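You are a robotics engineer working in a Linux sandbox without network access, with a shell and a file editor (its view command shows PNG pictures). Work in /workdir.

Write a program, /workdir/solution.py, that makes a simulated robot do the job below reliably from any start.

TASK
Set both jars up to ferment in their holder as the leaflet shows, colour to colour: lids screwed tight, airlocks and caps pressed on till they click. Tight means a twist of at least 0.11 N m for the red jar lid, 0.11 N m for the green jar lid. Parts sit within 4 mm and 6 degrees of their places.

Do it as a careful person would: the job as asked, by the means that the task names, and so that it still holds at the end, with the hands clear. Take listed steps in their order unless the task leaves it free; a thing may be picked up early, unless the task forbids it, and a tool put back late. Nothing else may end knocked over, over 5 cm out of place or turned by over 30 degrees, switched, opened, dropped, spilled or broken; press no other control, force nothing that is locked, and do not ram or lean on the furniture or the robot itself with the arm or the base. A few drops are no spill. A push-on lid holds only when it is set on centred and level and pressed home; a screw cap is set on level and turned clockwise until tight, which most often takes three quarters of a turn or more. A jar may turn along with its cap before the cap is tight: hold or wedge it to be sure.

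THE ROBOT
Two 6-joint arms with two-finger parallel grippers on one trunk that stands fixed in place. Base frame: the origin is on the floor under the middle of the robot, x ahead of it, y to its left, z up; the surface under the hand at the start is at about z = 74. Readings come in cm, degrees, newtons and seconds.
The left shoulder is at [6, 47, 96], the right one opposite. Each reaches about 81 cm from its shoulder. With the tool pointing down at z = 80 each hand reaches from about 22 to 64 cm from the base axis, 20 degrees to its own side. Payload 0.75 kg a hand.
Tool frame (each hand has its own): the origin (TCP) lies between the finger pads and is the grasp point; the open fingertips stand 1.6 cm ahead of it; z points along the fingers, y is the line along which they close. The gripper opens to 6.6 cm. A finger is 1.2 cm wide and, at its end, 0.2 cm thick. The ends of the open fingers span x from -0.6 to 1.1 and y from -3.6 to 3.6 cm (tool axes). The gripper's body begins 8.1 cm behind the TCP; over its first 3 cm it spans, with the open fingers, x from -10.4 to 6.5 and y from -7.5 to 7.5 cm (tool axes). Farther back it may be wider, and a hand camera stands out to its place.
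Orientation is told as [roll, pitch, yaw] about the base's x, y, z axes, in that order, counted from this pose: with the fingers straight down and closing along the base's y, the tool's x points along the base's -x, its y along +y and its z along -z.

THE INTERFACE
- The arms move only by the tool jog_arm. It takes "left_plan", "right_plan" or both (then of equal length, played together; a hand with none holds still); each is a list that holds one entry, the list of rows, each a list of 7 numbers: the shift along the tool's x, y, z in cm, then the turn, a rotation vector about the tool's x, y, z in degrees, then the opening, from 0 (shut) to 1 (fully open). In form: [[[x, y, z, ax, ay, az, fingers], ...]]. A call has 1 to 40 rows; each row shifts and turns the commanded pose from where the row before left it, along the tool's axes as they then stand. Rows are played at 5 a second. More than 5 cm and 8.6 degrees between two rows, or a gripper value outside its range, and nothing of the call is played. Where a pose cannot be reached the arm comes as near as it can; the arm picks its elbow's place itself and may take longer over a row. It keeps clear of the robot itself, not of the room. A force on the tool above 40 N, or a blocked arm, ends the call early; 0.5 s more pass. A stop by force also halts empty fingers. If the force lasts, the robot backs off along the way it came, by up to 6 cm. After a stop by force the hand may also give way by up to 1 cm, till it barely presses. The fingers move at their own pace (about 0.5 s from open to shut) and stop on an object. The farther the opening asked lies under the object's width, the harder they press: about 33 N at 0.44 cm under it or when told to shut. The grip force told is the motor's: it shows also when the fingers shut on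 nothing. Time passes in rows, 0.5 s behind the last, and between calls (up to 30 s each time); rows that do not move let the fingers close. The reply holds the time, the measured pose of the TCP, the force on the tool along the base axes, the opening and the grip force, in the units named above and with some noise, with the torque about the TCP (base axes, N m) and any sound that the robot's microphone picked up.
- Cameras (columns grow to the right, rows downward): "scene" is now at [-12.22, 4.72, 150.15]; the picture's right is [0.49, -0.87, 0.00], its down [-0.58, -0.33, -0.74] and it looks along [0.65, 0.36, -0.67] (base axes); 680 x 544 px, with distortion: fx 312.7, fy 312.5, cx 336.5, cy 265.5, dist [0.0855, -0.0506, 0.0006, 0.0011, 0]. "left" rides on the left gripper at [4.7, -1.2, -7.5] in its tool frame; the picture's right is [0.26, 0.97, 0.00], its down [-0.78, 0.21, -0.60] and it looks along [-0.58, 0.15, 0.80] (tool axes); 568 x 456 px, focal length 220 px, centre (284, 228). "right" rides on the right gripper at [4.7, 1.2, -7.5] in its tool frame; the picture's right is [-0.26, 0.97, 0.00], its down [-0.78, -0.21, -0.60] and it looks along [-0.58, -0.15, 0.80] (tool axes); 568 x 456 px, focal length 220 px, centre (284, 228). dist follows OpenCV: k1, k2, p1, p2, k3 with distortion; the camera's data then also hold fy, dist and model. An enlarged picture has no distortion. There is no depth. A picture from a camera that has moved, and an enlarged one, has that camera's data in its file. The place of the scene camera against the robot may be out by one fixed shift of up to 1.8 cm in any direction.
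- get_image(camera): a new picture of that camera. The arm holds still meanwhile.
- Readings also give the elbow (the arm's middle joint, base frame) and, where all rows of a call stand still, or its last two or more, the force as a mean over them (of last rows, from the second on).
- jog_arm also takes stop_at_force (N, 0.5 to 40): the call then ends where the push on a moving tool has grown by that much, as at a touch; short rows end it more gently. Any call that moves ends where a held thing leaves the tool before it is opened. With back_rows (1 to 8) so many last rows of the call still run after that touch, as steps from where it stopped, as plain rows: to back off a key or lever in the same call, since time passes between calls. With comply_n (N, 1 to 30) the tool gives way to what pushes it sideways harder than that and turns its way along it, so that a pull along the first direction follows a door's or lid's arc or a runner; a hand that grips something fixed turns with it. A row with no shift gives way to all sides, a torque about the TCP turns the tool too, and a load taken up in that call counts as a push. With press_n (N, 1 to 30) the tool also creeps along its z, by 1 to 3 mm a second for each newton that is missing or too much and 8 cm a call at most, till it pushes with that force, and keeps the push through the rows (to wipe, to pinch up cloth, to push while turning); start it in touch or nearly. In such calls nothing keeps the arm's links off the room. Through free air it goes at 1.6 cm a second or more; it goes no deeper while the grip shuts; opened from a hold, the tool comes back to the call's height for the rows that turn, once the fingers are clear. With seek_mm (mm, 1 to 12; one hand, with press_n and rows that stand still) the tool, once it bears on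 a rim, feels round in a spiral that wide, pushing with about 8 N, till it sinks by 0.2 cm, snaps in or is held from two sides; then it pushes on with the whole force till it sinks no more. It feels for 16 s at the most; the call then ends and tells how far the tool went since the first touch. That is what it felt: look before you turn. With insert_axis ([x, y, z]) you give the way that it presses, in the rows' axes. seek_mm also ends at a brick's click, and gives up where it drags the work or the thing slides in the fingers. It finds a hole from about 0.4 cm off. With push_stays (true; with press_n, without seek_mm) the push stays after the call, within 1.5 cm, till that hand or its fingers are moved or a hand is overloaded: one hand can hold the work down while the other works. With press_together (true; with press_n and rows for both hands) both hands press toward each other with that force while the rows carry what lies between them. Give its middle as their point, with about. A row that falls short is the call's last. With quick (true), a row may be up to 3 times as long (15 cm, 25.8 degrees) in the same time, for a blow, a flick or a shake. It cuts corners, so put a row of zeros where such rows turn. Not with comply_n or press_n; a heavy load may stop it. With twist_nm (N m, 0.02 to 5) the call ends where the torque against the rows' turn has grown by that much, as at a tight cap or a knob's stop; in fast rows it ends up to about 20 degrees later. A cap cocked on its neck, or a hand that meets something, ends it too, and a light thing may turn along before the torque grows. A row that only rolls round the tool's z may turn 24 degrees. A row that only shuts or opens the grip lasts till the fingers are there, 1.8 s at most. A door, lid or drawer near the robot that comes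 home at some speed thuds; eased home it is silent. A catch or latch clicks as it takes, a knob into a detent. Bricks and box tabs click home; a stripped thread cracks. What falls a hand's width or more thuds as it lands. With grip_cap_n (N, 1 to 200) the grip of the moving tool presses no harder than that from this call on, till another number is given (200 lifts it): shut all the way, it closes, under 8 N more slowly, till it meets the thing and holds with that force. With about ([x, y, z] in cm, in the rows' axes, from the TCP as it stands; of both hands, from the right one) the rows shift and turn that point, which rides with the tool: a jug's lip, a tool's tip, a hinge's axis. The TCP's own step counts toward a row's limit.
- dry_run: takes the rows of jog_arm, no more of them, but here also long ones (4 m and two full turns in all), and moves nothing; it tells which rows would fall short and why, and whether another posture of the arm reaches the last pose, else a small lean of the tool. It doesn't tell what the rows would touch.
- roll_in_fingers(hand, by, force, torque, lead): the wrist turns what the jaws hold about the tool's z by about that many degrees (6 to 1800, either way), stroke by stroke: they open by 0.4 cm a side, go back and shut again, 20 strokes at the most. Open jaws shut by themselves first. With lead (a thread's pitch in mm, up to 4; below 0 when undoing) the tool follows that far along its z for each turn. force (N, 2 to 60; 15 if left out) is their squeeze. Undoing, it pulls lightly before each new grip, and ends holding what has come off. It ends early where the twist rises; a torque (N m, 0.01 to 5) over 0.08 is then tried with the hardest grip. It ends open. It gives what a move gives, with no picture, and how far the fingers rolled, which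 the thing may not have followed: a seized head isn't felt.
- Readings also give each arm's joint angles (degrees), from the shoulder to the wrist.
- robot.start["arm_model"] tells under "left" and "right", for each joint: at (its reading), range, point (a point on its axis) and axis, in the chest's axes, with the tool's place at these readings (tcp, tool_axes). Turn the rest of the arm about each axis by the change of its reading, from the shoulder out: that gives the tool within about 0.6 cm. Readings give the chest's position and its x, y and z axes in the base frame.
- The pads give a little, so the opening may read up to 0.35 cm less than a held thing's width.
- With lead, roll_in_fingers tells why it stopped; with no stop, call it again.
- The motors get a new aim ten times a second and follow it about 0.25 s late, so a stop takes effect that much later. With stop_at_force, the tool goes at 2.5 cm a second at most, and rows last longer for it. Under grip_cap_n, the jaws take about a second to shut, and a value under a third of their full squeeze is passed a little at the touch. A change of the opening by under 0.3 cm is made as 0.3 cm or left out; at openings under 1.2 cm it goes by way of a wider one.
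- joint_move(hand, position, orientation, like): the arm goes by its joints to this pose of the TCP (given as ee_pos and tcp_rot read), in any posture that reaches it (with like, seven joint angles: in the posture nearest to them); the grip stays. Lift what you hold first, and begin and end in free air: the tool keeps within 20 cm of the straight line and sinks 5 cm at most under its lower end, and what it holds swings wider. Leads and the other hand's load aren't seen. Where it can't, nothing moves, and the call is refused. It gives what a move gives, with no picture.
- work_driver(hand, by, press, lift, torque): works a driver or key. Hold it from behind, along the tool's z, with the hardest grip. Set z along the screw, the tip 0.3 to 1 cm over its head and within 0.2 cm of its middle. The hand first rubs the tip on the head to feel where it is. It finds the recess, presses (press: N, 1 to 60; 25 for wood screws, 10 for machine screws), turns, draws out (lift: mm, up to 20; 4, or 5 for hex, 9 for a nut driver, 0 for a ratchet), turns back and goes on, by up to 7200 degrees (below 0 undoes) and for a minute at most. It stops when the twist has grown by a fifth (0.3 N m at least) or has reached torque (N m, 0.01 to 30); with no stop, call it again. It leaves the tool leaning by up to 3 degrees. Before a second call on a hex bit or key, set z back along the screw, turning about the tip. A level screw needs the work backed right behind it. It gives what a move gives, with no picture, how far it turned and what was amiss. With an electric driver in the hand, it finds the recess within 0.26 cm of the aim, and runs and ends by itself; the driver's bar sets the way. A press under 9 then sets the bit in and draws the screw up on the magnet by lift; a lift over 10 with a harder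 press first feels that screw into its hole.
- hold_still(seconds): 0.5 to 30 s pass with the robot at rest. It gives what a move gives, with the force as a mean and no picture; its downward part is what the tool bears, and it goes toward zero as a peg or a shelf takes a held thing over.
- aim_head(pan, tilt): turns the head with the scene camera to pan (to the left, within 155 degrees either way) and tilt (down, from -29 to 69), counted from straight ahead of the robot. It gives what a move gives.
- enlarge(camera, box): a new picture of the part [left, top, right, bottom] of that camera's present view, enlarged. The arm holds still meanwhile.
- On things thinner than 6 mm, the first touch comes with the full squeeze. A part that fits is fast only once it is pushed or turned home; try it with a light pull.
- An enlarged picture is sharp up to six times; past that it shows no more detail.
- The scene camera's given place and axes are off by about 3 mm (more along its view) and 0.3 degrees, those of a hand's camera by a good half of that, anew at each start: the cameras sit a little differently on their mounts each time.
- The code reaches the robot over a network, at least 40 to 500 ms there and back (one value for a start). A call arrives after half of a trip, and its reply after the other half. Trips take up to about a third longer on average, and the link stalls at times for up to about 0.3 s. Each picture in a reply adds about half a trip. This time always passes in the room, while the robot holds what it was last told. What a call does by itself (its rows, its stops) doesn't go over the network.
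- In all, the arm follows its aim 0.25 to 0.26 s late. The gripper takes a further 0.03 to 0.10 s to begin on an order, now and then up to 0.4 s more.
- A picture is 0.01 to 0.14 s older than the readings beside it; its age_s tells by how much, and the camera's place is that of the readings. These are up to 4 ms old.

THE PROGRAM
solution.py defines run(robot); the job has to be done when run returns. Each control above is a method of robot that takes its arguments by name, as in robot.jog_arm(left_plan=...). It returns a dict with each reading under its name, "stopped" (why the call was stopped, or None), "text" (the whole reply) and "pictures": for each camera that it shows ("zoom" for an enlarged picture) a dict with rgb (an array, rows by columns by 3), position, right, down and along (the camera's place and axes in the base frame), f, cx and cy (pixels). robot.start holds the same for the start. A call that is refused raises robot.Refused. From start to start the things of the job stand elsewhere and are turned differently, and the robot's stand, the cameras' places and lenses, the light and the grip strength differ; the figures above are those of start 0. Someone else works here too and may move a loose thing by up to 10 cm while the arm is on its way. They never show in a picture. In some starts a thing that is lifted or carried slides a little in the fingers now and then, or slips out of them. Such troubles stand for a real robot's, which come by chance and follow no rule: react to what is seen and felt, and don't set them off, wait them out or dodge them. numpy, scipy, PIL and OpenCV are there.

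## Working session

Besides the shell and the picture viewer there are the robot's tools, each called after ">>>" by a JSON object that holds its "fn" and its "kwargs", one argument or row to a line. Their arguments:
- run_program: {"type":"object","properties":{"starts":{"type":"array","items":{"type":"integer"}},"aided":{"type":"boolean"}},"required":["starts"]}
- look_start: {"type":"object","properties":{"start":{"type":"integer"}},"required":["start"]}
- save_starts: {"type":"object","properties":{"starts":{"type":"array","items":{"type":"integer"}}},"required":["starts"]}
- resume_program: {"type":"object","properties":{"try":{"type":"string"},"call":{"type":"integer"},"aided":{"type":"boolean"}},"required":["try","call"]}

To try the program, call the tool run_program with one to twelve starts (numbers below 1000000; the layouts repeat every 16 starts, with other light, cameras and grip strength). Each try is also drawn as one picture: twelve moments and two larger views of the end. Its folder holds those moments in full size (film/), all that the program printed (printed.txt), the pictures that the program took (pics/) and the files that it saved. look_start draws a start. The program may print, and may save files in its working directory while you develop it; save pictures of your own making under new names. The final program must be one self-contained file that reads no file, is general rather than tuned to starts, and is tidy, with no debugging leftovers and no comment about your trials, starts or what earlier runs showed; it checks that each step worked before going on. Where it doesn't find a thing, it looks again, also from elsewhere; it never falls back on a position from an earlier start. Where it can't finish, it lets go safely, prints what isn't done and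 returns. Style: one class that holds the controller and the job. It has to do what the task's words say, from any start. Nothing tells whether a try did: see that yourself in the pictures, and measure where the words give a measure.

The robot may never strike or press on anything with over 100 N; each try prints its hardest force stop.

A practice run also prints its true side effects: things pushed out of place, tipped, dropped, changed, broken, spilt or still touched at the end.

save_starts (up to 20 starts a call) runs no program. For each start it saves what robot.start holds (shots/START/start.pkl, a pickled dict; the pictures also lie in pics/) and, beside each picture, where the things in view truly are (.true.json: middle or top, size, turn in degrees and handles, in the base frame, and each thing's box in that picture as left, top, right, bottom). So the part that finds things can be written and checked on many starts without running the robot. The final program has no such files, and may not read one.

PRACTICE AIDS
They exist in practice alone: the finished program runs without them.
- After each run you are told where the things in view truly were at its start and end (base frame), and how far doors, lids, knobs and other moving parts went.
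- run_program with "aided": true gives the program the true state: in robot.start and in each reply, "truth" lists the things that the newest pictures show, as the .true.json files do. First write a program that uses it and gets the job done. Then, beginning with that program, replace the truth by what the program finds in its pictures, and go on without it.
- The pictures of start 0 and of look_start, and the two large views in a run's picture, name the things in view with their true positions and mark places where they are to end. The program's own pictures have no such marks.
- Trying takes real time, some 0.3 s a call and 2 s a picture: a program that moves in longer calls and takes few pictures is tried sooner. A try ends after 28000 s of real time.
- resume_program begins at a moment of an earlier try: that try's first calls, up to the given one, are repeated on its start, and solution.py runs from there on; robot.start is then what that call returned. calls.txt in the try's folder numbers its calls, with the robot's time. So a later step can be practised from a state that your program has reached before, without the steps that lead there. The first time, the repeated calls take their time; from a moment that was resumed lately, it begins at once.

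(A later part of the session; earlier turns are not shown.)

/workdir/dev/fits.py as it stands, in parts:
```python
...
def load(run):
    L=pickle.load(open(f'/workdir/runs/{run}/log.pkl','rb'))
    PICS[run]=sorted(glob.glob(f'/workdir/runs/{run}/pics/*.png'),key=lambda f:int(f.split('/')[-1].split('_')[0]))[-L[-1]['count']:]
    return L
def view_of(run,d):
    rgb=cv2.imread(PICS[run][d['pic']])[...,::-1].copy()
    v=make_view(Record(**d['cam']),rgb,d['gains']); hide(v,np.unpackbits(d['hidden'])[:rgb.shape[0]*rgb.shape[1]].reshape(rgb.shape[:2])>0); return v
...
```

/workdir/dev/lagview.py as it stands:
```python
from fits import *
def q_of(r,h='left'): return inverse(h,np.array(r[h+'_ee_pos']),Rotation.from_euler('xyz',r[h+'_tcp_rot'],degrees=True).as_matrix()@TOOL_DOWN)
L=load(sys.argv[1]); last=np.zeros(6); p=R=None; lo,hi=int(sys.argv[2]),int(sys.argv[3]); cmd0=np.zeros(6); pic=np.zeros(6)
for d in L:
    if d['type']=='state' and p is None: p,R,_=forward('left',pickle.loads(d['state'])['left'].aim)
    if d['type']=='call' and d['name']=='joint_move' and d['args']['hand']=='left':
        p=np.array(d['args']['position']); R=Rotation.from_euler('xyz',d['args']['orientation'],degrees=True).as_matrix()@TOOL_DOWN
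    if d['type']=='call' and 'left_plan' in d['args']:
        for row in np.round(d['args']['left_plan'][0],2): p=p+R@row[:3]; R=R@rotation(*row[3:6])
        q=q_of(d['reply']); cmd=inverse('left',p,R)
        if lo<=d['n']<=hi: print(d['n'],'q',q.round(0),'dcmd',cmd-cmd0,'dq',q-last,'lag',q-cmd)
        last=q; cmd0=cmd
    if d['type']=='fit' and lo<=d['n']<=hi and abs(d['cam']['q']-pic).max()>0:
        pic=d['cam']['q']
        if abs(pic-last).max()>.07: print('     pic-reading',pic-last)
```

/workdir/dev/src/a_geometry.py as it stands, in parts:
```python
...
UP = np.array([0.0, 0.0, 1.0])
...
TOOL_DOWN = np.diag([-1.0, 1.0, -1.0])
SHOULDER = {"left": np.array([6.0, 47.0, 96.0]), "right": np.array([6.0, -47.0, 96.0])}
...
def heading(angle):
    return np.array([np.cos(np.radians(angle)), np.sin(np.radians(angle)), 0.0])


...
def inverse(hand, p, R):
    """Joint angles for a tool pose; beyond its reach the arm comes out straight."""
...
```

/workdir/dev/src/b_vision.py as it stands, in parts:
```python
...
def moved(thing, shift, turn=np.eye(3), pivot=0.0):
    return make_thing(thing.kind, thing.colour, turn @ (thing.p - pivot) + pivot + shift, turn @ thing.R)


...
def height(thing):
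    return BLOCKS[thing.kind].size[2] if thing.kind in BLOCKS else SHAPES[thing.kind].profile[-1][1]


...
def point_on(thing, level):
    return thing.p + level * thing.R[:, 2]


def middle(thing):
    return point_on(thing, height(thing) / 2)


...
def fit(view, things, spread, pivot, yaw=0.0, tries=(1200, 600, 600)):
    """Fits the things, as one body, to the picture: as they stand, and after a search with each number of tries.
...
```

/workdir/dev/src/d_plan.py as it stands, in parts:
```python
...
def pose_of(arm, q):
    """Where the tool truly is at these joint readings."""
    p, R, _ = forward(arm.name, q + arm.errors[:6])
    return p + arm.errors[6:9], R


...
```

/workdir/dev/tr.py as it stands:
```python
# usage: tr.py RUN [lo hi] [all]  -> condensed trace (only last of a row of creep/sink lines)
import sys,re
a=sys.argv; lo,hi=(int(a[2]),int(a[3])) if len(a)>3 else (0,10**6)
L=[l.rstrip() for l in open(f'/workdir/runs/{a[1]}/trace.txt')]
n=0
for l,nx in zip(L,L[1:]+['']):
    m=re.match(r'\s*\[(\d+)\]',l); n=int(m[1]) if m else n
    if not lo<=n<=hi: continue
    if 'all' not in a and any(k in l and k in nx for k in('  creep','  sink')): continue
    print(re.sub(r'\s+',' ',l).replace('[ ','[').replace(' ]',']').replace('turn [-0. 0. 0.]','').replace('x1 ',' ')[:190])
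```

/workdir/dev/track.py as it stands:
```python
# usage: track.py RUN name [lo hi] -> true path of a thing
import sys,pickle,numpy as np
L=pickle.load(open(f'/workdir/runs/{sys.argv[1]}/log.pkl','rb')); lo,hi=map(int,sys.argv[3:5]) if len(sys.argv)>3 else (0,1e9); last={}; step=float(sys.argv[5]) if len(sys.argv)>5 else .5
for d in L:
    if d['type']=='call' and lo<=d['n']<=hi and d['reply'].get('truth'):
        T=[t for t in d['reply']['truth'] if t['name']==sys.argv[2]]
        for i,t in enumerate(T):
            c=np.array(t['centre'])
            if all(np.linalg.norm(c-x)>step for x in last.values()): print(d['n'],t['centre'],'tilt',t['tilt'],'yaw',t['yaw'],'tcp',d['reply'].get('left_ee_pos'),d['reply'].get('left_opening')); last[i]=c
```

```bash
cd /workdir/dev && python3 tr.py 037_start32 706 757 all | grep -E "creep|sink|miss" | cut -c1-90; python3 lagview.py 037_start32 710 717 | cut -c1-180; python3 lagview.py 037_start32 727 734 | cut -c1-180;  python3 track.py 037_start32 "red airlock cap" 708 736 0.05 | cut -c1-100
```

```text
 [706] miss [0.2 0.11 -2.04] radial 0.11 across 0.20 lean 0.1 steer 0.18 in -0.42 0.66
 [707] creep [0.04 0.04 -1.73] behind 0.00 [-0.4, 0.0, 1.9]
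 [708] creep [0.08 0.03 -1.43] behind 0.00 [0.7, -0.3, 2.1]
 [709] creep [0.05 0.08 -1.17] behind 0.00 [0.5, -0.9, 2.2]
 [710] creep [0.01 0.02 -0.86] behind 0.00 [0.1, -0.3, 2.4]
 [711] creep [0.03 0.03 -0.58] behind 0.00 [1.2, 0.2, 2.7]
 [712] creep [0.01 0.02 -0.4] behind 0.00 [0.4, -0.4, 3.4]
 [714] close miss [-0.02 0.03 -0.41] across 0.01
 [715] sink [-0.03 0.03 -0.41] behind 0.13 [-1.5, 1.1, 6.1]
 [716] sink [-0.13 0.09 -0.4] behind 0.25 [-1.5, 1.1, 7.6]
 [717] sink [-0.15 0.09 -0.39] behind 0.36 [-0.6, -0.1, 9.3]
 [722] miss [0.1 0.17 -1.92] radial 0.00 across 0.19 lean 0.5 steer 0.11 in -0.44 0.65
 [723] creep [0.05 0.11 -1.6] behind 0.00 [0.0, -0.4, 2.3]
 [724] creep [0.04 0.02 -1.28] behind 0.00 [-0.4, -0.9, 3.2]
 [725] creep [-0.02 0.06 -0.99] behind 0.00 [0.7, -0.9, 2.6]
 [726] creep [-0.05 0.03 -0.77] behind 0.04 [-0.6, -0.7, 2.4]
 [727] creep [-0.06 -0.03 -0.47] behind 0.00 [-0.2, 0.0, 1.9]
 [728] creep [-0.03 -0.06 -0.4] behind 0.00 [-0.7, 0.5, 1.2]
 [729] creep [-0.01 -0.04 -0.38] behind 0.00 [0.3, 0.9, 2.9]
 [731] close miss [-0.02 -0.04 -0.39] across -0.04
 [732] sink [-0.09 0. -0.37] behind 0.11 [-0.7, 1.9, 4.1]
 [733] sink [-0.14 0.06 -0.36] behind 0.23 [1.1, 1.4, 6.9]
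 [734] sink [-0.23 0.14 -0.38] behind 0.38 [0.4, -0.1, 12.0]
 [739] miss [0.1 0.18 -1.66] radial -0.01 across 0.21 lean 2.1 steer 0.10 in -0.45 0.65
 [743] miss [0.12 0.09 -1.83] radial 0.06 across 0.14 lean 0.3 steer 0.14 in -0.45 0.65
 [744] creep [0.18 0.06 -1.49] behind 0.00 [-1.1, -0.7, 1.8]
 [745] creep [0.01 -0.01 -1.09] behind 0.00 [-0.6, -0.4, 2.1]
 [746] creep [-0.1 0.05 -0.88] behind 0.05 [1.1, -0.7, 2.2]
 [747] creep [-0.05 0.05 -0.55] behind 0.00 [0.8, -0.3, 2.4]
 [748] creep [-0.01 0.02 -0.45] behind 0.00 [0.5, -0.4, 2.3]
 [750] close miss [0.03 -0. -0.41] across 0.01
 [751] sink [0.04 -0.02 -0.34] behind 0.06 [0.3, -0.2, 2.4]
 [752] sink [0.08 -0.03 -0.22] behind 0.06 [0.5, -0.6, 2.1]
 [753] sink [0.06 -0.05 -0.03] behind 0.00 [-0.4, -0.2, 2.2]
 [754] sink [0.05 -0.04 0.06] behind 0.03 [-0.7, -0.7, 1.4]
 [755] sink [-0.06 0.04 0.26] behind 0.00 [0.0, 0.7, 2.3]
 [756] sink [-0.07 0.05 0.38] behind 0.01 [-0.5, 0.1, 3.0]
 [757] sink [0.04 -0.09 0.63] behind 0.00 [0.8, -0.9, 1.5]
710 q [-31.  -9. 125.  -3.  35.   5.] dcmd [ 0.13  0.35  0.29  0.07 -0.64 -0.15] dq [ 0.15  0.36  0.28  0.08 -0.65 -0.18] lag [-0.24 -0.2   0.16 -0.39  0.21  0.53]
711 q [-32.  -8. 125.  -3.  35.   5.] dcmd [ 0.01  0.34  0.28 -0.03 -0.62  0.04] dq [-0.04  0.3   0.28 -0.07 -0.58  0.11] lag [-0.29 -0.24  0.16 -0.43  0.25  0.61]
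712 q [-32.  -8. 125.  -3.  34.   5.] dcmd [ 0.04  0.14  0.12  0.02 -0.27 -0.05] dq [ 0.03  0.24  0.13 -0.01 -0.37 -0.01] lag [-0.31 -0.14  0.17 -0.45  0.14  0.65]
     pic-reading [ 0.05 -0.    0.06  0.11 -0.16 -0.22]
715 q [-31.  -8. 125.  -3.  34.   4.] dcmd [ 0.02  0.14  0.17 -0.   -0.31 -0.01] dq [ 0.06  0.01  0.04  0.12 -0.16 -0.24] lag [-0.27 -0.27  0.04 -0.33  0.29  0.42]
716 q [-31.  -8. 125.  -3.  34.   5.] dcmd [ 0.    0.13  0.19 -0.02 -0.32  0.02] dq [-0.02  0.09  0.04 -0.07 -0.42  0.07] lag [-0.28 -0.31 -0.11 -0.38  0.18  0.47]
717 q [-31.  -8. 125.  -3.  34.   5.] dcmd [ 0.02  0.02  0.3  -0.01 -0.32  0.  ] dq [ 0.02  0.04 -0.02  0.02 -0.02 -0.03] lag [-0.28 -0.29 -0.43 -0.36  0.49  0.44]
727 q [-31.  -8. 125.  -2.  35.   4.] dcmd [ 0.    0.27  0.36 -0.04 -0.63  0.04] dq [ 0.08  0.34  0.24 -0.05 -0.49 -0.1 ] lag [ 0.05  0.1  -0.16  0.35  0.51 -0.57]
728 q [-31.  -8. 125.  -2.  35.   4.] dcmd [-0.24  0.01 -0.01 -0.21  0.01  0.38] dq [-0.02  0.06  0.05 -0.09 -0.01  0.18] lag [ 0.28  0.15 -0.1   0.46  0.5  -0.77]
729 q [-31.  -8. 125.  -2.  35.   4.] dcmd [-0.08  0.   -0.   -0.07  0.    0.13] dq [-0.01  0.01  0.04  0.09 -0.05  0.21] lag [ 0.35  0.15 -0.06  0.62  0.45 -0.69]
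732 q [-31.  -8. 125.  -2.  34.   4.] dcmd [-0.04  0.17  0.14 -0.06 -0.31  0.09] dq [-0.02  0.09  0.01 -0.05 -0.31  0.06] lag [ 0.36  0.07 -0.18  0.63  0.46 -0.72]
733 q [-31.  -8. 125.  -2.  34.   4.] dcmd [-0.06  0.08  0.23 -0.08 -0.3   0.13] dq [-0.02 -0.    0.13  0.03 -0.43 -0.09] lag [ 0.41 -0.01 -0.28  0.73  0.33 -0.94]
734 q [-31.  -8. 126.  -2.  33.   4.] dcmd [-0.03  0.02  0.32 -0.05 -0.33  0.07] dq [-0.06 -0.04  0.18 -0.12 -0.64  0.33] lag [ 0.38 -0.07 -0.42  0.66  0.02 -0.68]
708 [39.0, 27.6, 94.9] tilt 1 yaw -148.0 tcp [38.46, 27.7, 96.3] 3.88
709 [39.0, 27.6, 94.7] tilt 1 yaw -148.0 tcp [38.51, 27.64, 96.04] 3.88
710 [39.1, 27.6, 94.3] tilt 0 yaw -148.0 tcp [38.59, 27.68, 95.73] 3.88
711 [39.1, 27.6, 94.1] tilt 1 yaw -148.0 tcp [38.6, 27.65, 95.45] 3.88
712 [39.1, 27.6, 93.9] tilt 0 yaw -148.0 tcp [38.64, 27.64, 95.27] 3.88
713 [39.2, 27.6, 93.9] tilt 0 yaw -148.0 tcp [38.66, 27.64, 95.26] 3.88
716 [39.3, 27.5, 93.9] tilt 0 yaw -148.0 tcp [38.76, 27.58, 95.25] 3.88
718 [39.4, 27.4, 94.6] tilt 1 yaw -148.0 tcp [38.86, 27.48, 95.99] 3.88
719 [38.8, 27.3, 96.9] tilt 1 yaw -148.0 tcp [38.26, 27.44, 98.27] 3.88
720 [38.8, 27.5, 95.4] tilt 1 yaw -148.0 tcp [38.33, 27.62, 96.82] 3.88
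721 [38.8, 27.6, 95.4] tilt 1 yaw -148.0 tcp [38.32, 27.63, 96.78] 3.88
723 [38.9, 27.6, 95.1] tilt 1 yaw -148.0 tcp [38.4, 27.67, 96.46] 3.88
724 [39.0, 27.6, 94.8] tilt 1 yaw -148.0 tcp [38.44, 27.74, 96.14] 3.88
725 [39.0, 27.6, 94.5] tilt 1 yaw -148.0 tcp [38.53, 27.68, 95.85] 3.88
726 [39.1, 27.6, 94.3] tilt 1 yaw -148.0 tcp [38.58, 27.7, 95.63] 3.88
727 [39.1, 27.7, 93.9] tilt 1 yaw -148.0 tcp [38.62, 27.74, 95.33] 3.88
730 [39.1, 27.6, 93.9] tilt 1 yaw -148.0 tcp [38.58, 27.73, 95.24] 3.88
733 [39.2, 27.5, 93.9] tilt 1 yaw -148.0 tcp [38.69, 27.64, 95.21] 3.88
734 [39.3, 27.5, 93.9] tilt 2 yaw -148.0 tcp [38.76, 27.57, 95.23] 3.88
735 [39.4, 27.4, 94.5] tilt 2 yaw -147.0 tcp [38.88, 27.53, 95.9] 3.88
736 [38.9, 27.2, 96.7] tilt 2 yaw -148.0 tcp [38.31, 27.33, 98.07] 3.88
```

```bash
cd /workdir/dev && python3 tr.py 037_start32 600 752 | grep -E "fit (airlock|cap)" | awk '{k=$1 $3; if(k!=p)print; p=k}' | cut -c1-80 | paste - - | head -24; python3 fits.py 037_start32 'n in (614,621,706,714,743,750)' 3
```

```text
 [600] fit cap q0.92 shift [0.02 -0.01 -0.03] turn [-0.2 -0.2 0.]	 [604] fit cap q0.81 shift [0.03 0.18 0.03] 
 [614] fit cap q0.93 shift [-0.01 -0.02 -0.02] turn [-0.3 -0.4 -0.]	 [614] fit airlock q0.72 shift [0. 0.02 -0.03] turn [-0.1 -0. -0.]
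 [621] fit cap q0.94 shift [-0. 0. 0.01] turn [0. -0.2 -0.]	 [621] fit airlock q0.71 shift [0. -0.03 0.01] turn [-0. -0. -0.]
 [634] fit cap q0.94 shift [0. -0. -0.] turn [0. 0.1 -0.]	 [634] fit airlock q0.70 shift [0.2 0.03 -0.2] turn [-0.2 -0.1 -0.]
 [642] fit cap q0.95 shift [-0. 0. 0.] turn [-0.1 -0.1 -0.]	 [642] fit airlock q0.78 shift [-0.01 -0.02 0.] 
 [651] fit cap q0.93 shift [0.01 -0. -0.01] turn [0.5 0.9 0.]	 [651] fit airlock q0.67 shift [0.02 0.03 -0.06] turn [-0.1 -0. -0.]
 [659] fit cap q0.95 shift [-0.01 0. 0.01] turn [0. 0. 0.]	 [659] fit airlock q0.74 shift [-0. -0.03 0.01] turn [-0. -0. 0.]
 [668] fit cap q0.94 shift [0.01 -0. -0.] turn [0.3 0.5 0.]	 [668] fit airlock q0.70 shift [0.01 -0.03 0.01] turn [-0.2 0.1 0.]
 [675] fit cap q0.95 shift [-0.01 0. 0.01] turn [0.1 -0. 0.]	 [675] fit airlock q0.79 shift [0. 0.01 0.] turn [-0. 0. -0.]
 [680] fit cap q0.95 shift [0.01 -0. -0.01] turn [0. 0.1 0.]	 [680] fit airlock q0.69 shift [-0.1 -0.05 0.12] turn [-0.4 0.1 0.]
 [689] fit cap q0.94 shift [-0. 0. 0.] turn [-0. -0. 0.]	 [689] fit airlock q0.75 shift [0.02 0.03 0.] turn [-0. 0. -0.]
 [702] fit cap q0.95 shift [0.02 -0.01 -0.] turn [1. 1.6 -0.]	 [702] fit airlock q0.72 shift [0.21 -0.04 -0.25] turn [-0.4 -0.1 0.]
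 [706] fit cap q0.94 shift [-0.01 0. 0.] turn [0.1 0.1 0.]	 [706] fit airlock q0.71 shift [0.01 -0.02 -0.01] turn [-0.4 0. 0.]
 [714] fit cap q0.95 shift [-0.01 0. 0.01] turn [0. 0.1 0.]	 [714] fit airlock q0.69 shift [-0.01 0. -0.01] 
 [722] fit cap q0.94 shift [0.01 -0. -0.] turn [0.1 0.3 0.]	 [722] fit airlock q0.72 shift [0.03 -0.02 0.] turn [-0.4 0.1 0.]
 [731] fit cap q0.94 shift [-0.01 0. 0.] turn [0. 0. 0.]	 [731] fit airlock q0.71 shift [-0.02 -0.01 -0.] 
 [739] fit cap q0.88 shift [0.01 -0. -0.02] turn [1.3 1.7 0.]	 [739] fit airlock q0.73 shift [-0.23 0.05 0.3] turn [-0.4 0.1 0.]
 [743] fit cap q0.95 shift [-0.01 0. 0.01] turn [0.2 0.1 0.]	 [743] fit airlock q0.77 shift [-0.09 0.04 0.11] turn [-0.1 0.2 -0.]
 [750] fit cap q0.94 shift [-0.01 0. 0.01] turn [0. 0.1 0.]	 [750] fit airlock q0.79 shift [0.01 0. 0.01] turn [-0. -0. -0.]
```

View /workdir/pics/a.png

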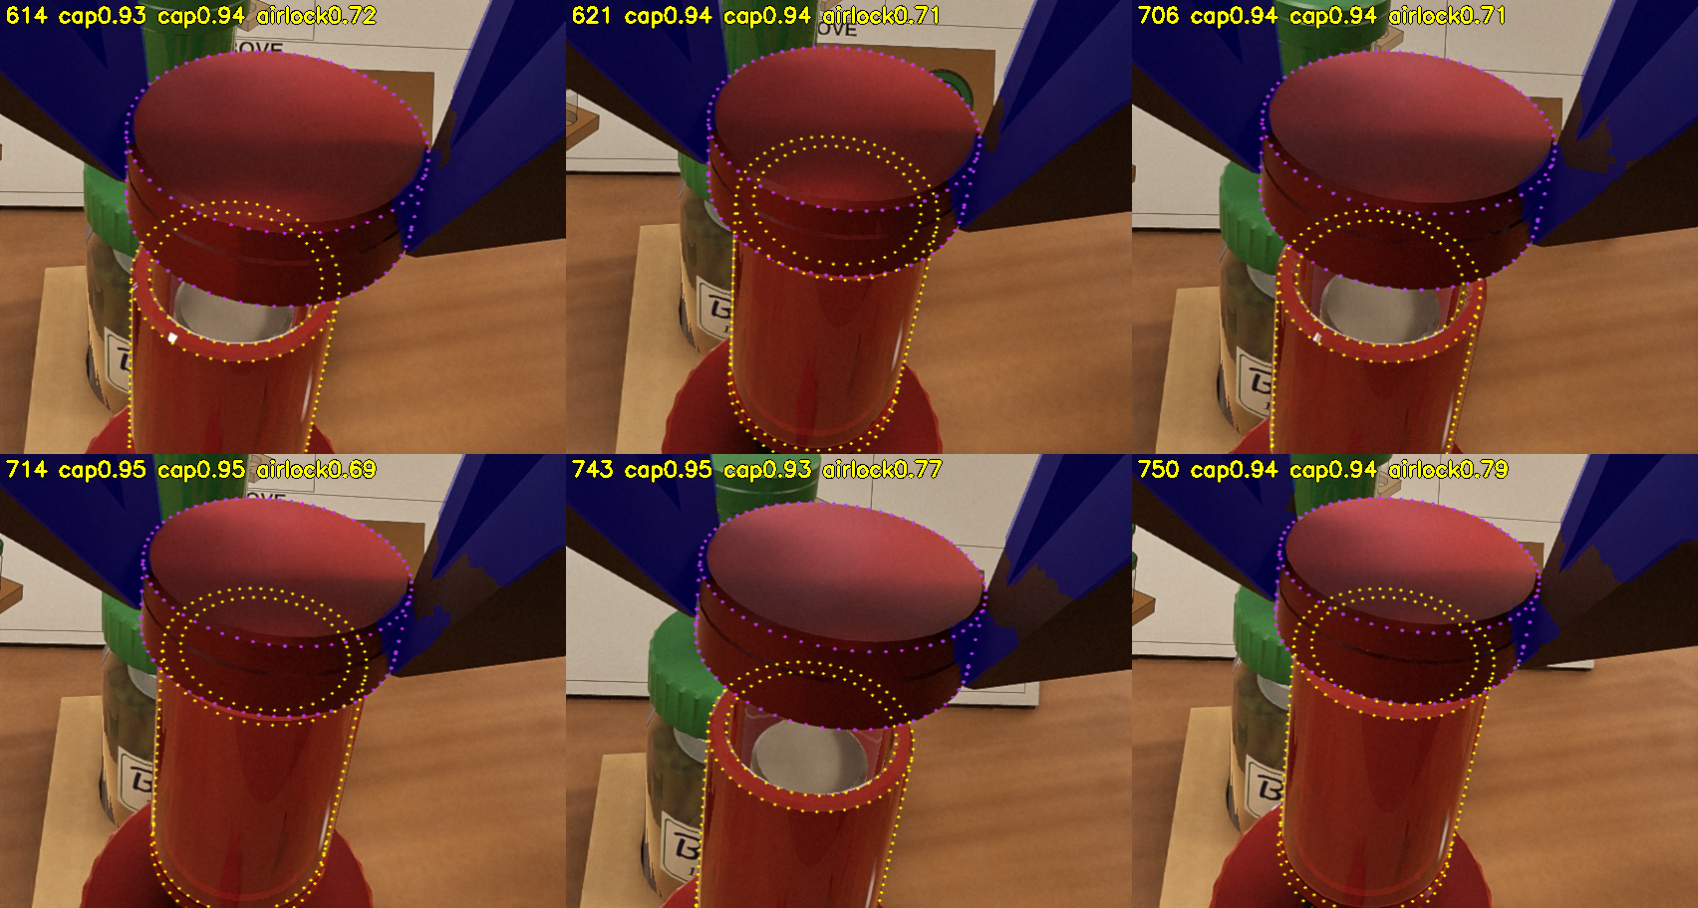

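```bash
cd /workdir/dev && cat > zstat.py <<'EOF'
# usage: zstat.py RUN... -> base fits: height against nominal, and error of the relative measurement against truth
from fits import *
NAME={'jar':lambda c:{'red':'beet jar','green':'bean jar'}[c],'weight':lambda c:'glass weight','lid':lambda c:c+' jar lid','airlock':lambda c:c+' airlock','float':lambda c:'airlock float','cap':lambda c:c+' airlock cap','holder':lambda c:'jar holder'}
NOM={'holder':74,'jar':74.8,'lid':85.0,'airlock':86.44}
def rows(runs):
    for run in runs:
        L=load(run); F=[d for d in L if d['type']=='fit']
        for a,b,c in zip(F,F[1:],F[2:]):
            if a['pic']==b['pic']==c['pic'] and c['spread'][0]>.1 and c['truth']:
                h=a['out'][0]; base=c['out'][0]
                def true(t):
                    C=[np.array(x['centre']) for x in c['truth'] if x['name']==NAME[t.kind](t.colour)]
                    return min(C,key=lambda x:np.linalg.norm(x-middle(t))) if C else None
                th,tb=true(h),true(base)
                if th is None or tb is None: continue
                base=moved(c['things'][0],c['out'][0].p+0*base.p-c['things'][0].p) if 0 else base
                e=(middle(base)-middle(h))-(tb-th)
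                if base.kind!='holder': e=(point_on(base,height(base))-middle(h))-(tb+height(base)/2*UP-th)
                r=heading(c['yaw']); r=r*np.sign(r@(base.p-SHOULDER['left']))
                yield run,c,h,base,base.p[2]-NOM[base.kind],e@r,e[2],(middle(h)-th)[2],(middle(base)-tb)[2]
if __name__=='__main__':
    D={}
    for run,c,h,base,dz,er,ez,zh,zb in rows(sys.argv[1:]): D.setdefault(h.kind,[]).append((dz,er,ez,zh,zb))
    for k,v in D.items():
        v=np.array(v); print(f'{k:8}n{len(v):3} base z-nom %.2f+-%.2f  radial err %.2f+-%.2f  z err %.2f+-%.2f  held z err %.2f+-%.2f base z err %.2f+-%.2f'%tuple(np.c_[v.mean(0),v.std(0)].ravel()),' corr(dz,radial) %.2f'%np.corrcoef(v[:,0],v[:,1])[0,1],'corr(zh,zb) %.2f'%np.corrcoef(v[:,3],v[:,4])[0,1],'worst',v[np.argsort(-abs(v[:,1]))[:4],1])
EOF
python3 zstat.py $(cd ../runs; ls -d 035_* 036_* 037_*)
```

```text
jar     n 45 base z-nom -0.01+-0.06  radial err -0.06+-0.05  z err -0.06+-0.03  held z err 0.05+-0.07 base z err -0.01+-0.06  corr(dz,radial) 0.43 corr(zh,zb) 0.90 worst [-0.15 -0.15 -0.13 -0.13]
weight  n 56 base z-nom -0.02+-0.06  radial err -0.01+-0.04  z err 0.01+-0.03  held z err 0.00+-0.07 base z err 0.02+-0.06  corr(dz,radial) 0.17 corr(zh,zb) 0.88 worst [-0.15 -0.09 -0.08  0.07]
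lid     n 57 base z-nom -0.00+-0.05  radial err -0.01+-0.05  z err 0.08+-0.04  held z err -0.05+-0.07 base z err 0.03+-0.05  corr(dz,radial) 0.33 corr(zh,zb) 0.81 worst [ 0.12 -0.11 -0.11 -0.1 ]
airlock n 45 base z-nom -0.05+-0.08  radial err -0.05+-0.06  z err -0.12+-0.03  held z err 0.02+-0.08 base z err -0.10+-0.08  corr(dz,radial) -0.04 corr(zh,zb) 0.91 worst [-0.16 -0.15 -0.13  0.13]
float   n 57 base z-nom -0.10+-0.08  radial err -0.02+-0.05  z err -0.03+-0.05  held z err -0.01+-0.08 base z err -0.04+-0.08  corr(dz,radial) 0.12 corr(zh,zb) 0.78 worst [-0.15 -0.13 -0.11 -0.1 ]
cap     n 93 base z-nom -0.09+-0.11  radial err 0.02+-0.08  z err -0.03+-0.09  held z err 0.00+-0.08 base z err -0.03+-0.11  corr(dz,radial) -0.56 corr(zh,zb) 0.58 worst [0.33 0.3  0.25 0.23]
```

```bash
cd /workdir/dev && cat > anchor.py <<'EOF'
from zstat import *
NOM['airlock']=86.37
D={}
for run,c,h,base,dz,er,ez,zh,zb in rows(sys.argv[2:]):
    if h.kind not in sys.argv[1]: continue
    v=view_of(run,c); b0=c['things'][0]; m=c['pivot']; ray=m-v.eye; s=ray*(NOM[b0.kind]-b0.p[2])/ray[2]
    r=heading(c['yaw']); r=r*np.sign(r@(base.p-SHOULDER['left'])); o=[er,ez]
    for sz in (0.12,0.07,0.04):
        sp=np.array(c['spread'],float); sp[2]=sz
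        res=fit(v,[moved(b0,s)],sp,m+s,c['yaw']); d=point_on(res.thing,height(base))-point_on(base,height(base)); o+=[er+d@r,ez+d[2]]
    D.setdefault(h.kind,[]).append(o)
for k,v in D.items():
    v=np.array(v); print(f'{k:8}',' | '.join('r %.2f+-%.3f max %.2f z %.2f+-%.2f'%(v[:,i].mean(),v[:,i].std(),abs(v[:,i]).max(),v[:,i+1].mean(),v[:,i+1].std()) for i in range(0,8,2)))
EOF
R=$(cd ../runs; ls -d 035_* 036_* 037_*); (python3 anchor.py cap,jar $R & python3 anchor.py lid,airlock,float $R; wait)
```

```text
jar      r -0.06+-0.049 max 0.15 z -0.06+-0.03 | r -0.06+-0.052 max 0.16 z -0.06+-0.04 | r -0.06+-0.058 max 0.17 z -0.05+-0.05 | r -0.06+-0.063 max 0.19 z -0.05+-0.06
cap      r 0.02+-0.080 max 0.33 z -0.03+-0.09 | r 0.00+-0.062 max 0.29 z -0.01+-0.05 | r 0.01+-0.068 max 0.28 z -0.01+-0.05 | r 0.01+-0.082 max 0.27 z -0.01+-0.07
lid      r -0.01+-0.053 max 0.12 z 0.08+-0.04 | r -0.01+-0.056 max 0.13 z 0.09+-0.04 | r -0.01+-0.059 max 0.14 z 0.09+-0.05 | r -0.01+-0.063 max 0.16 z 0.09+-0.06
airlock  r -0.05+-0.059 max 0.16 z -0.12+-0.03 | r -0.05+-0.060 max 0.14 z -0.11+-0.03 | r -0.06+-0.064 max 0.17 z -0.10+-0.04 | r -0.08+-0.080 max 0.29 z -0.09+-0.06
float    r -0.02+-0.054 max 0.15 z -0.03+-0.05 | r -0.02+-0.057 max 0.16 z -0.02+-0.05 | r -0.03+-0.063 max 0.18 z -0.01+-0.05 | r -0.03+-0.074 max 0.22 z -0.00+-0.06
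```

```bash
cd /workdir/dev && cat > slides.py <<'EOF'
# usage: slides.py RUN... -> (aided) jumps of the held thing in the tool's frame, and things moved by someone
from fits import *
for run in sys.argv[1:]:
    L=load(run); err=L[-2]['arms'] if L[-2]['type']=='end' else None; ref={}; out=[]
    for d in L:
        if d['type']!='call' or d['name']!='jog_arm' or not d['reply'].get('truth'): continue
        for h in ('left','right'):
            if h+'_plan' not in d['args']: continue
            r=d['reply']
            if d['args'][h+'_plan'][0][-1][6]!=0: ref.pop(h,None); continue
            q=inverse(h,np.array(r[h+'_ee_pos']),Rotation.from_euler('xyz',r[h+'_tcp_rot'],degrees=True).as_matrix()@TOOL_DOWN); p,R=pose_of(err[h],q)
            T=[t for t in r['truth'] if h not in ref or t['name']==ref[h][0]]
            if h not in ref: T=[t for t in T if any(k in t['name'] for k in('jar','weight','airlock')) and 'holder' not in t['name']]
            if not T: continue
            t=min(T,key=lambda t:np.linalg.norm(t['centre']-p-R[:,2])); loc=(np.array(t['centre'])-p)@R
            if h in ref and np.linalg.norm(loc-ref[h][1])>.35: out.append(f"{d['n']} {h[0]} {t['name']} {(loc-ref[h][1]).round(1)} tilt{t['tilt']}")
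            ref[h]=(t['name'],loc)
    print(run,'; '.join(out))
EOF
python3 slides.py $(cd ../runs; ls -d 035_* 036_* 037_*) | cut -c1-420
```

```text
035_start1 46 l bean jar [-1.5 -0.3  1.2] tilt3; 47 l bean jar [-0.2 -0.2  0.2] tilt1; 128 l bean jar [-0.1 -0.9  0.3] tilt7; 129 l bean jar [-0.3 -0.7 -0.5] tilt9; 138 l bean jar [ 1.2  2.1 -0.3] tilt8; 139 l bean jar [ 0.5  0.2 -0.5] tilt8; 154 l bean jar [-0.5 -0.4  0.5] tilt1; 200 l beet jar [ 0.4  1.4 -0.4] tilt1; 265 l glass weight [-0.3 -0.3  0.3] tilt1; 316 l glass weight [-0.7 -0.3  0.3] tilt2; 359 l green j
035_start3 200 l glass weight [-0.4  0.1  0.1] tilt1; 242 l red jar lid [-0.4 -0.   0. ] tilt1; 270 l red jar lid [ 0.4  0.3 -0.1] tilt1; 275 l red jar lid [ 0.4  0.2 -0.1] tilt1; 280 l red jar lid [ 0.3  0.3 -0.2] tilt1; 285 l red jar lid [ 0.4  0.4 -0.2] tilt1; 290 l red jar lid [ 0.3  0.3 -0.2] tilt2; 295 l red jar lid [ 0.1  0.4 -0.3] tilt0; 300 l red jar lid [ 0.2  0.3 -0.4] tilt0; 348 l green jar lid [ 0.4  0.2
035_start4 139 l glass weight [-1.  -0.2  0.6] tilt0; 252 l glass weight [-0.4  1.6  0. ] tilt1; 295 l green jar lid [-1.  -0.1  0.6] tilt3; 346 l green jar lid [ 0.8  0.2 -0.4] tilt1; 351 l green jar lid [ 0.9  0.8 -0.6] tilt1; 356 l green jar lid [ 1.   0.7 -0.7] tilt1; 361 l green jar lid [ 1.   0.8 -0.7] tilt1; 366 l green jar lid [ 0.9  0.8 -0.6] tilt1; 371 l green jar lid [ 1.   0.9 -0.7] tilt2; 376 l green jar
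035_start6 91 l bean jar [ 0.4 -0.  -0.2] tilt1; 332 l red jar lid [ 0.1 -0.6 -0. ] tilt0; 337 l red jar lid [-0.  -0.6  0. ] tilt0; 342 l red jar lid [ 0.1 -0.6 -0. ] tilt0; 347 l red jar lid [ 0.  -0.6  0. ] tilt1; 352 l red jar lid [-0.1 -0.6 -0.1] tilt0; 357 l red jar lid [-0.1 -0.5 -0.1] tilt0; 404 l green jar lid [ 0.2 -0.5 -0.1] tilt0; 409 l green jar lid [ 0.3 -0.5 -0.1] tilt0; 414 l green jar lid [ 0.2 -0.5 
036_start10 70 l bean jar [-0.1 -1.   0.3] tilt0; 113 l beet jar [ 0.3 -1.5 -0.2] tilt0; 155 l glass weight [ 0.1 -1.7 -0.2] tilt1; 203 l glass weight [ 1.   0.8 -0.4] tilt2; 245 l green jar lid [ 1.1  0.7 -0.6] tilt0; 269 l green jar lid [-0.8 -0.7  0.4] tilt1; 274 l green jar lid [-1.  -1.8  0.4] tilt1; 279 l green jar lid [-0.9 -1.8  0.4] tilt1; 284 l green jar lid [-1.  -1.9  0.4] tilt0; 289 l green jar lid [-1. 
036_start11 70 l bean jar [ 0.2 -0.5 -0.2] tilt0; 156 l glass weight [ 0.1 -1.4  0.1] tilt1; 202 l glass weight [ 0.1 -1.6  0.1] tilt1; 245 l green jar lid [-1.8 -0.1  0.9] tilt1; 286 l green jar lid [-0.2  1.   0.1] tilt0; 291 l green jar lid [-1.1  1.4  0.5] tilt1; 296 l green jar lid [-1.1  1.5  0.5] tilt1; 301 l green jar lid [-1.1  1.5  0.4] tilt1; 306 l green jar lid [-1.1  1.4  0.5] tilt0; 311 l green jar lid 
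036_start12 70 l green airlock cap [-0.3  0.4  0.1] tilt1; 87 l bean jar [ 1.1 -0.9 -0.4] tilt0; 129 l beet jar [ 0.4 -0.6 -0. ] tilt0; 174 l glass weight [ 0.9 -1.1 -0.4] tilt2; 236 l glass weight [ 0.7 -1.  -0.3] tilt1; 283 l green jar lid [ 0.2 -0.8 -0.2] tilt1; 333 l green jar lid [-0.4 -0.6  0.2] tilt1; 338 l green jar lid [-0.3 -1.3  0.1] tilt1; 343 l green jar lid [-0.2 -1.3  0.1] tilt1; 348 l green jar lid [-
036_start7 70 l beet jar [-0.7  0.4  0.4] tilt1; 111 l bean jar [-0.6  0.4  0.4] tilt0; 154 l glass weight [-0.5  0.3  0.2] tilt0; 197 l glass weight [-1.3  0.4  0.7] tilt1; 240 l red jar lid [-1.9 -0.9  0.9] tilt0; 264 l red jar lid [-0.4  1.   0.2] tilt1; 269 l red jar lid [-1.4  1.4  0.6] tilt1; 274 l red jar lid [-1.3  1.3  0.6] tilt1; 279 l red jar lid [-1.4  1.3  0.6] tilt1; 284 l red jar lid [-1.4  1.4  0.5] t
036_start8 112 l bean jar [-0.3 -0.3  0.1] tilt1; 250 l red jar lid [-0.3 -0.2  0.2] tilt1; 275 l red jar lid [ 0.3  0.3 -0.1] tilt0; 280 l red jar lid [ 0.3  0.7 -0.2] tilt0; 285 l red jar lid [ 0.4  0.8 -0.2] tilt1; 290 l red jar lid [ 0.4  0.6 -0.2] tilt1; 295 l red jar lid [ 0.4  0.7 -0.3] tilt0; 300 l red jar lid [ 0.3  0.7 -0.4] tilt1; 305 l red jar lid [ 0.3  0.6 -0.4] tilt0; 322 l green jar lid [-0.4 -0.2  0.
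036_start9 71 l bean jar [-0.9 -0.6  0.7] tilt1; 113 l beet jar [-0.7 -0.2  0.2] tilt1; 158 l glass weight [ 0.2 -0.1 -0.4] tilt0; 201 l glass weight [-1.1 -0.5  0.5] tilt1; 253 l green jar lid [-1.  -2.2  0.6] tilt3; 276 l green jar lid [-0.9  0.3  0.5] tilt1; 281 l green jar lid [-1.7 -0.2  1. ] tilt1; 286 l green jar lid [-1.8 -0.3  1.1] tilt1; 291 l green jar lid [-1.7 -0.2  1.2] tilt1; 296 l green jar lid [-1.7 
037_start13 70 l bean jar [-0.6 -0.6  0.4] tilt1; 113 l beet jar [-0.4 -0.2  0.1] tilt0; 157 l glass weight [-0.6 -1.   0.2] tilt1; 204 l glass weight [-0.  -1.9 -0.1] tilt1; 246 l green jar lid [-0.3 -1.8  0.2] tilt0; 269 l green jar lid [-0.8 -0.1  0.5] tilt1; 274 l green jar lid [-1.3 -0.9  0.8] tilt0; 279 l green jar lid [-1.4 -0.8  0.8] tilt0; 284 l green jar lid [-1.3 -0.9  0.8] tilt1; 289 l green jar lid [-1.2
037_start14 70 l bean jar [-0.6  0.1  0.2] tilt0; 113 l beet jar [-0.8 -0.2  0.4] tilt0; 217 l glass weight [-1.3 -1.   0.5] tilt1; 260 l green jar lid [ 0.4 -0.6 -0.2] tilt0; 286 l green jar lid [-0.4  0.7  0.2] tilt0; 291 l green jar lid [-1.3  0.7  0.5] tilt1; 296 l green jar lid [-1.3  0.8  0.6] tilt0; 301 l green jar lid [-1.3  0.8  0.6] tilt1; 306 l green jar lid [-1.3  0.8  0.4] tilt0; 311 l green jar lid [-1.
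037_start15 125 l bean jar [ 0.7 -0.7 -0.3] tilt7; 141 l bean jar [ 0.4 -0.5 -0.2] tilt1; 249 l glass weight [-0.1  0.4  0.1] tilt1; 291 l red jar lid [0.4 0.9 0. ] tilt4; 317 l red jar lid [-0.1 -0.7  0.1] tilt0; 322 l red jar lid [ 0.1 -1.  -0.1] tilt0; 327 l red jar lid [ 0.3 -1.1 -0.2] tilt1; 332 l red jar lid [ 0.3 -1.1 -0.1] tilt1; 337 l red jar lid [ 0.1 -1.1 -0.2] tilt0; 342 l red jar lid [ 0.1 -1.1 -0.3] til
037_start32 70 l bean jar [-0.4 -0.6  0.1] tilt1; 111 l beet jar [-0.2 -0.3  0.2] tilt0; 152 l glass weight [-0.9 -2.4  0.3] tilt1; 197 l glass weight [-0.5 -2.3  0.1] tilt1; 240 l green jar lid [-0.9 -2.2  0.3] tilt1; 262 l green jar lid [-1.4  0.1  0.6] tilt1; 267 l green jar lid [-2.3 -1.   1.1] tilt1; 272 l green jar lid [-2.3 -1.   1.1] tilt1; 277 l green jar lid [-2.4 -1.   1. ] tilt0; 282 l green jar lid [-2.4
037_start33 70 l bean jar [ 1.2  0.9 -0.8] tilt2; 71 l bean jar [ 0.   0.4 -0.1] tilt0; 114 l beet jar [-0.6 -1.   0.2] tilt1; 155 l glass weight [-0.1  0.7  0. ] tilt0; 200 l glass weight [ 0.5  0.8 -0.2] tilt0; 242 l green jar lid [ 0.1  0.9 -0.1] tilt0; 262 l green jar lid [-0.4 -0.8  0.3] tilt1; 267 l green jar lid [-0.3 -1.8  0.3] tilt1; 272 l green jar lid [-0.4 -1.7  0.3] tilt1; 277 l green jar lid [-0.3 -1.7 
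037_start34 70 l bean jar [-0.3 -0.9  0.1] tilt0; 112 l beet jar [-0.1 -0.8  0.2] tilt0; 201 l glass weight [-0.2 -1.1  0.1] tilt2; 246 l green jar lid [-0.9 -1.3  0.6] tilt1; 295 l green jar lid [ 0.4  1.1 -0.2] tilt0; 300 l green jar lid [-0.1  2.1  0. ] tilt1; 305 l green jar lid [-0.2  2.   0. ] tilt1; 310 l green jar lid [-0.2  2.   0.1] tilt1; 315 l green jar lid [-0.1  2.  -0. ] tilt1; 320 l green jar lid [-0.
037_start35 83 l beet jar [ 0.4  0.  -0.2] tilt0; 125 l bean jar [ 0.8 -0.2 -0.2] tilt0; 169 l glass weight [-0.4  0.2  0.2] tilt1; 215 l glass weight [-0.5  1.3  0.1] tilt1; 257 l red jar lid [-0.6  0.8  0.3] tilt1; 280 l red jar lid [ 0.4 -0.5 -0.2] tilt0; 285 l red jar lid [ 1.2 -0.5 -0.6] tilt1; 290 l red jar lid [ 1.1 -0.5 -0.6] tilt0; 295 l red jar lid [ 1.2 -0.6 -0.6] tilt1; 300 l red jar lid [ 1.1 -0.6 -0.6] 
037_start36 154 l glass weight [ 0.2 -1.3 -0.1] tilt1; 201 l glass weight [ 0.2 -1.4 -0.3] tilt3; 246 l green jar lid [ 0.2 -1.3 -0.2] tilt2; 269 l green jar lid [-0.1  0.9  0.2] tilt1; 274 l green jar lid [-1.   1.   0.7] tilt1; 279 l green jar lid [-1.   1.1  0.7] tilt1; 284 l green jar lid [-0.9  1.1  0.6] tilt1; 289 l green jar lid [-1.   1.1  0.7] tilt0; 294 l green jar lid [-1.4  1.   0.6] tilt1; 299 l green ja
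037_start37 113 l beet jar [-0.8  0.4  0.5] tilt1; 158 l glass weight [ 0.6 -0.8 -0.2] tilt1; 243 l green jar lid [ 0.6 -0.6 -0.2] tilt0; 266 l green jar lid [-0.6  0.5  0.3] tilt0; 271 l green jar lid [-1.3  0.3  0.6] tilt0; 276 l green jar lid [-1.4  0.3  0.6] tilt1; 281 l green jar lid [-1.4  0.4  0.6] tilt1; 286 l green jar lid [-1.4  0.4  0.6] tilt0; 291 l green jar lid [-1.5  0.4  0.4] tilt2; 296 l green jar li
037_start38 71 l beet jar [-0.2  0.3 -0. ] tilt1; 154 l glass weight [-0.1  0.7 -0.1] tilt0; 197 l glass weight [-0.   0.7 -0.1] tilt0; 239 l red jar lid [ 0.7  1.3 -0.3] tilt6; 265 l red jar lid [-0.1 -1.   0.1] tilt0; 270 l red jar lid [ 0.6 -1.7 -0.3] tilt1; 275 l red jar lid [ 0.5 -1.6 -0.4] tilt0; 280 l red jar lid [ 0.7 -1.7 -0.3] tilt1; 285 l red jar lid [ 0.6 -1.6 -0.3] tilt1; 290 l red jar lid [ 0.5 -1.5 -0.
```

```bash
cd /workdir/dev && cat > slides.py <<'EOF'
# usage: slides.py RUN... -> held parts found well off where they were believed to sit
from fits import *
for run in sys.argv[1:]:
    F=[d for d in load(run) if d['type']=='fit']; out=[]
    for a,b in zip(F,F[1:]):
        if a['pic']==b['pic'] and b['spread'][4]==7:
            r=max((a,b),key=lambda d:d['quality']-.06*(d is b)); t0,t1=r['things'][0],r['out'][0]
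            sh=np.linalg.norm(middle(t1)-middle(t0)); an=np.degrees(np.arccos(min(1,t0.R[:,2]@t1.R[:,2])))
            if sh>.45 or an>4 or r['quality']<.55: out.append(f"{a['n']} {t0.kind} {sh:.1f}cm {an:.0f}deg q{r['quality']:.2f}")
    if out: print(run,'; '.join(out))
EOF
python3 slides.py $(cd ../runs; ls -d 035_* 036_* 037_*) | cut -c1-200
```

```text
035_start1 886 cap 0.0cm 5deg q0.74
036_start11 618 cap 0.2cm 4deg q0.88
036_start9 575 float 0.1cm 5deg q0.74
037_start15 491 airlock 0.4cm 14deg q0.89
```

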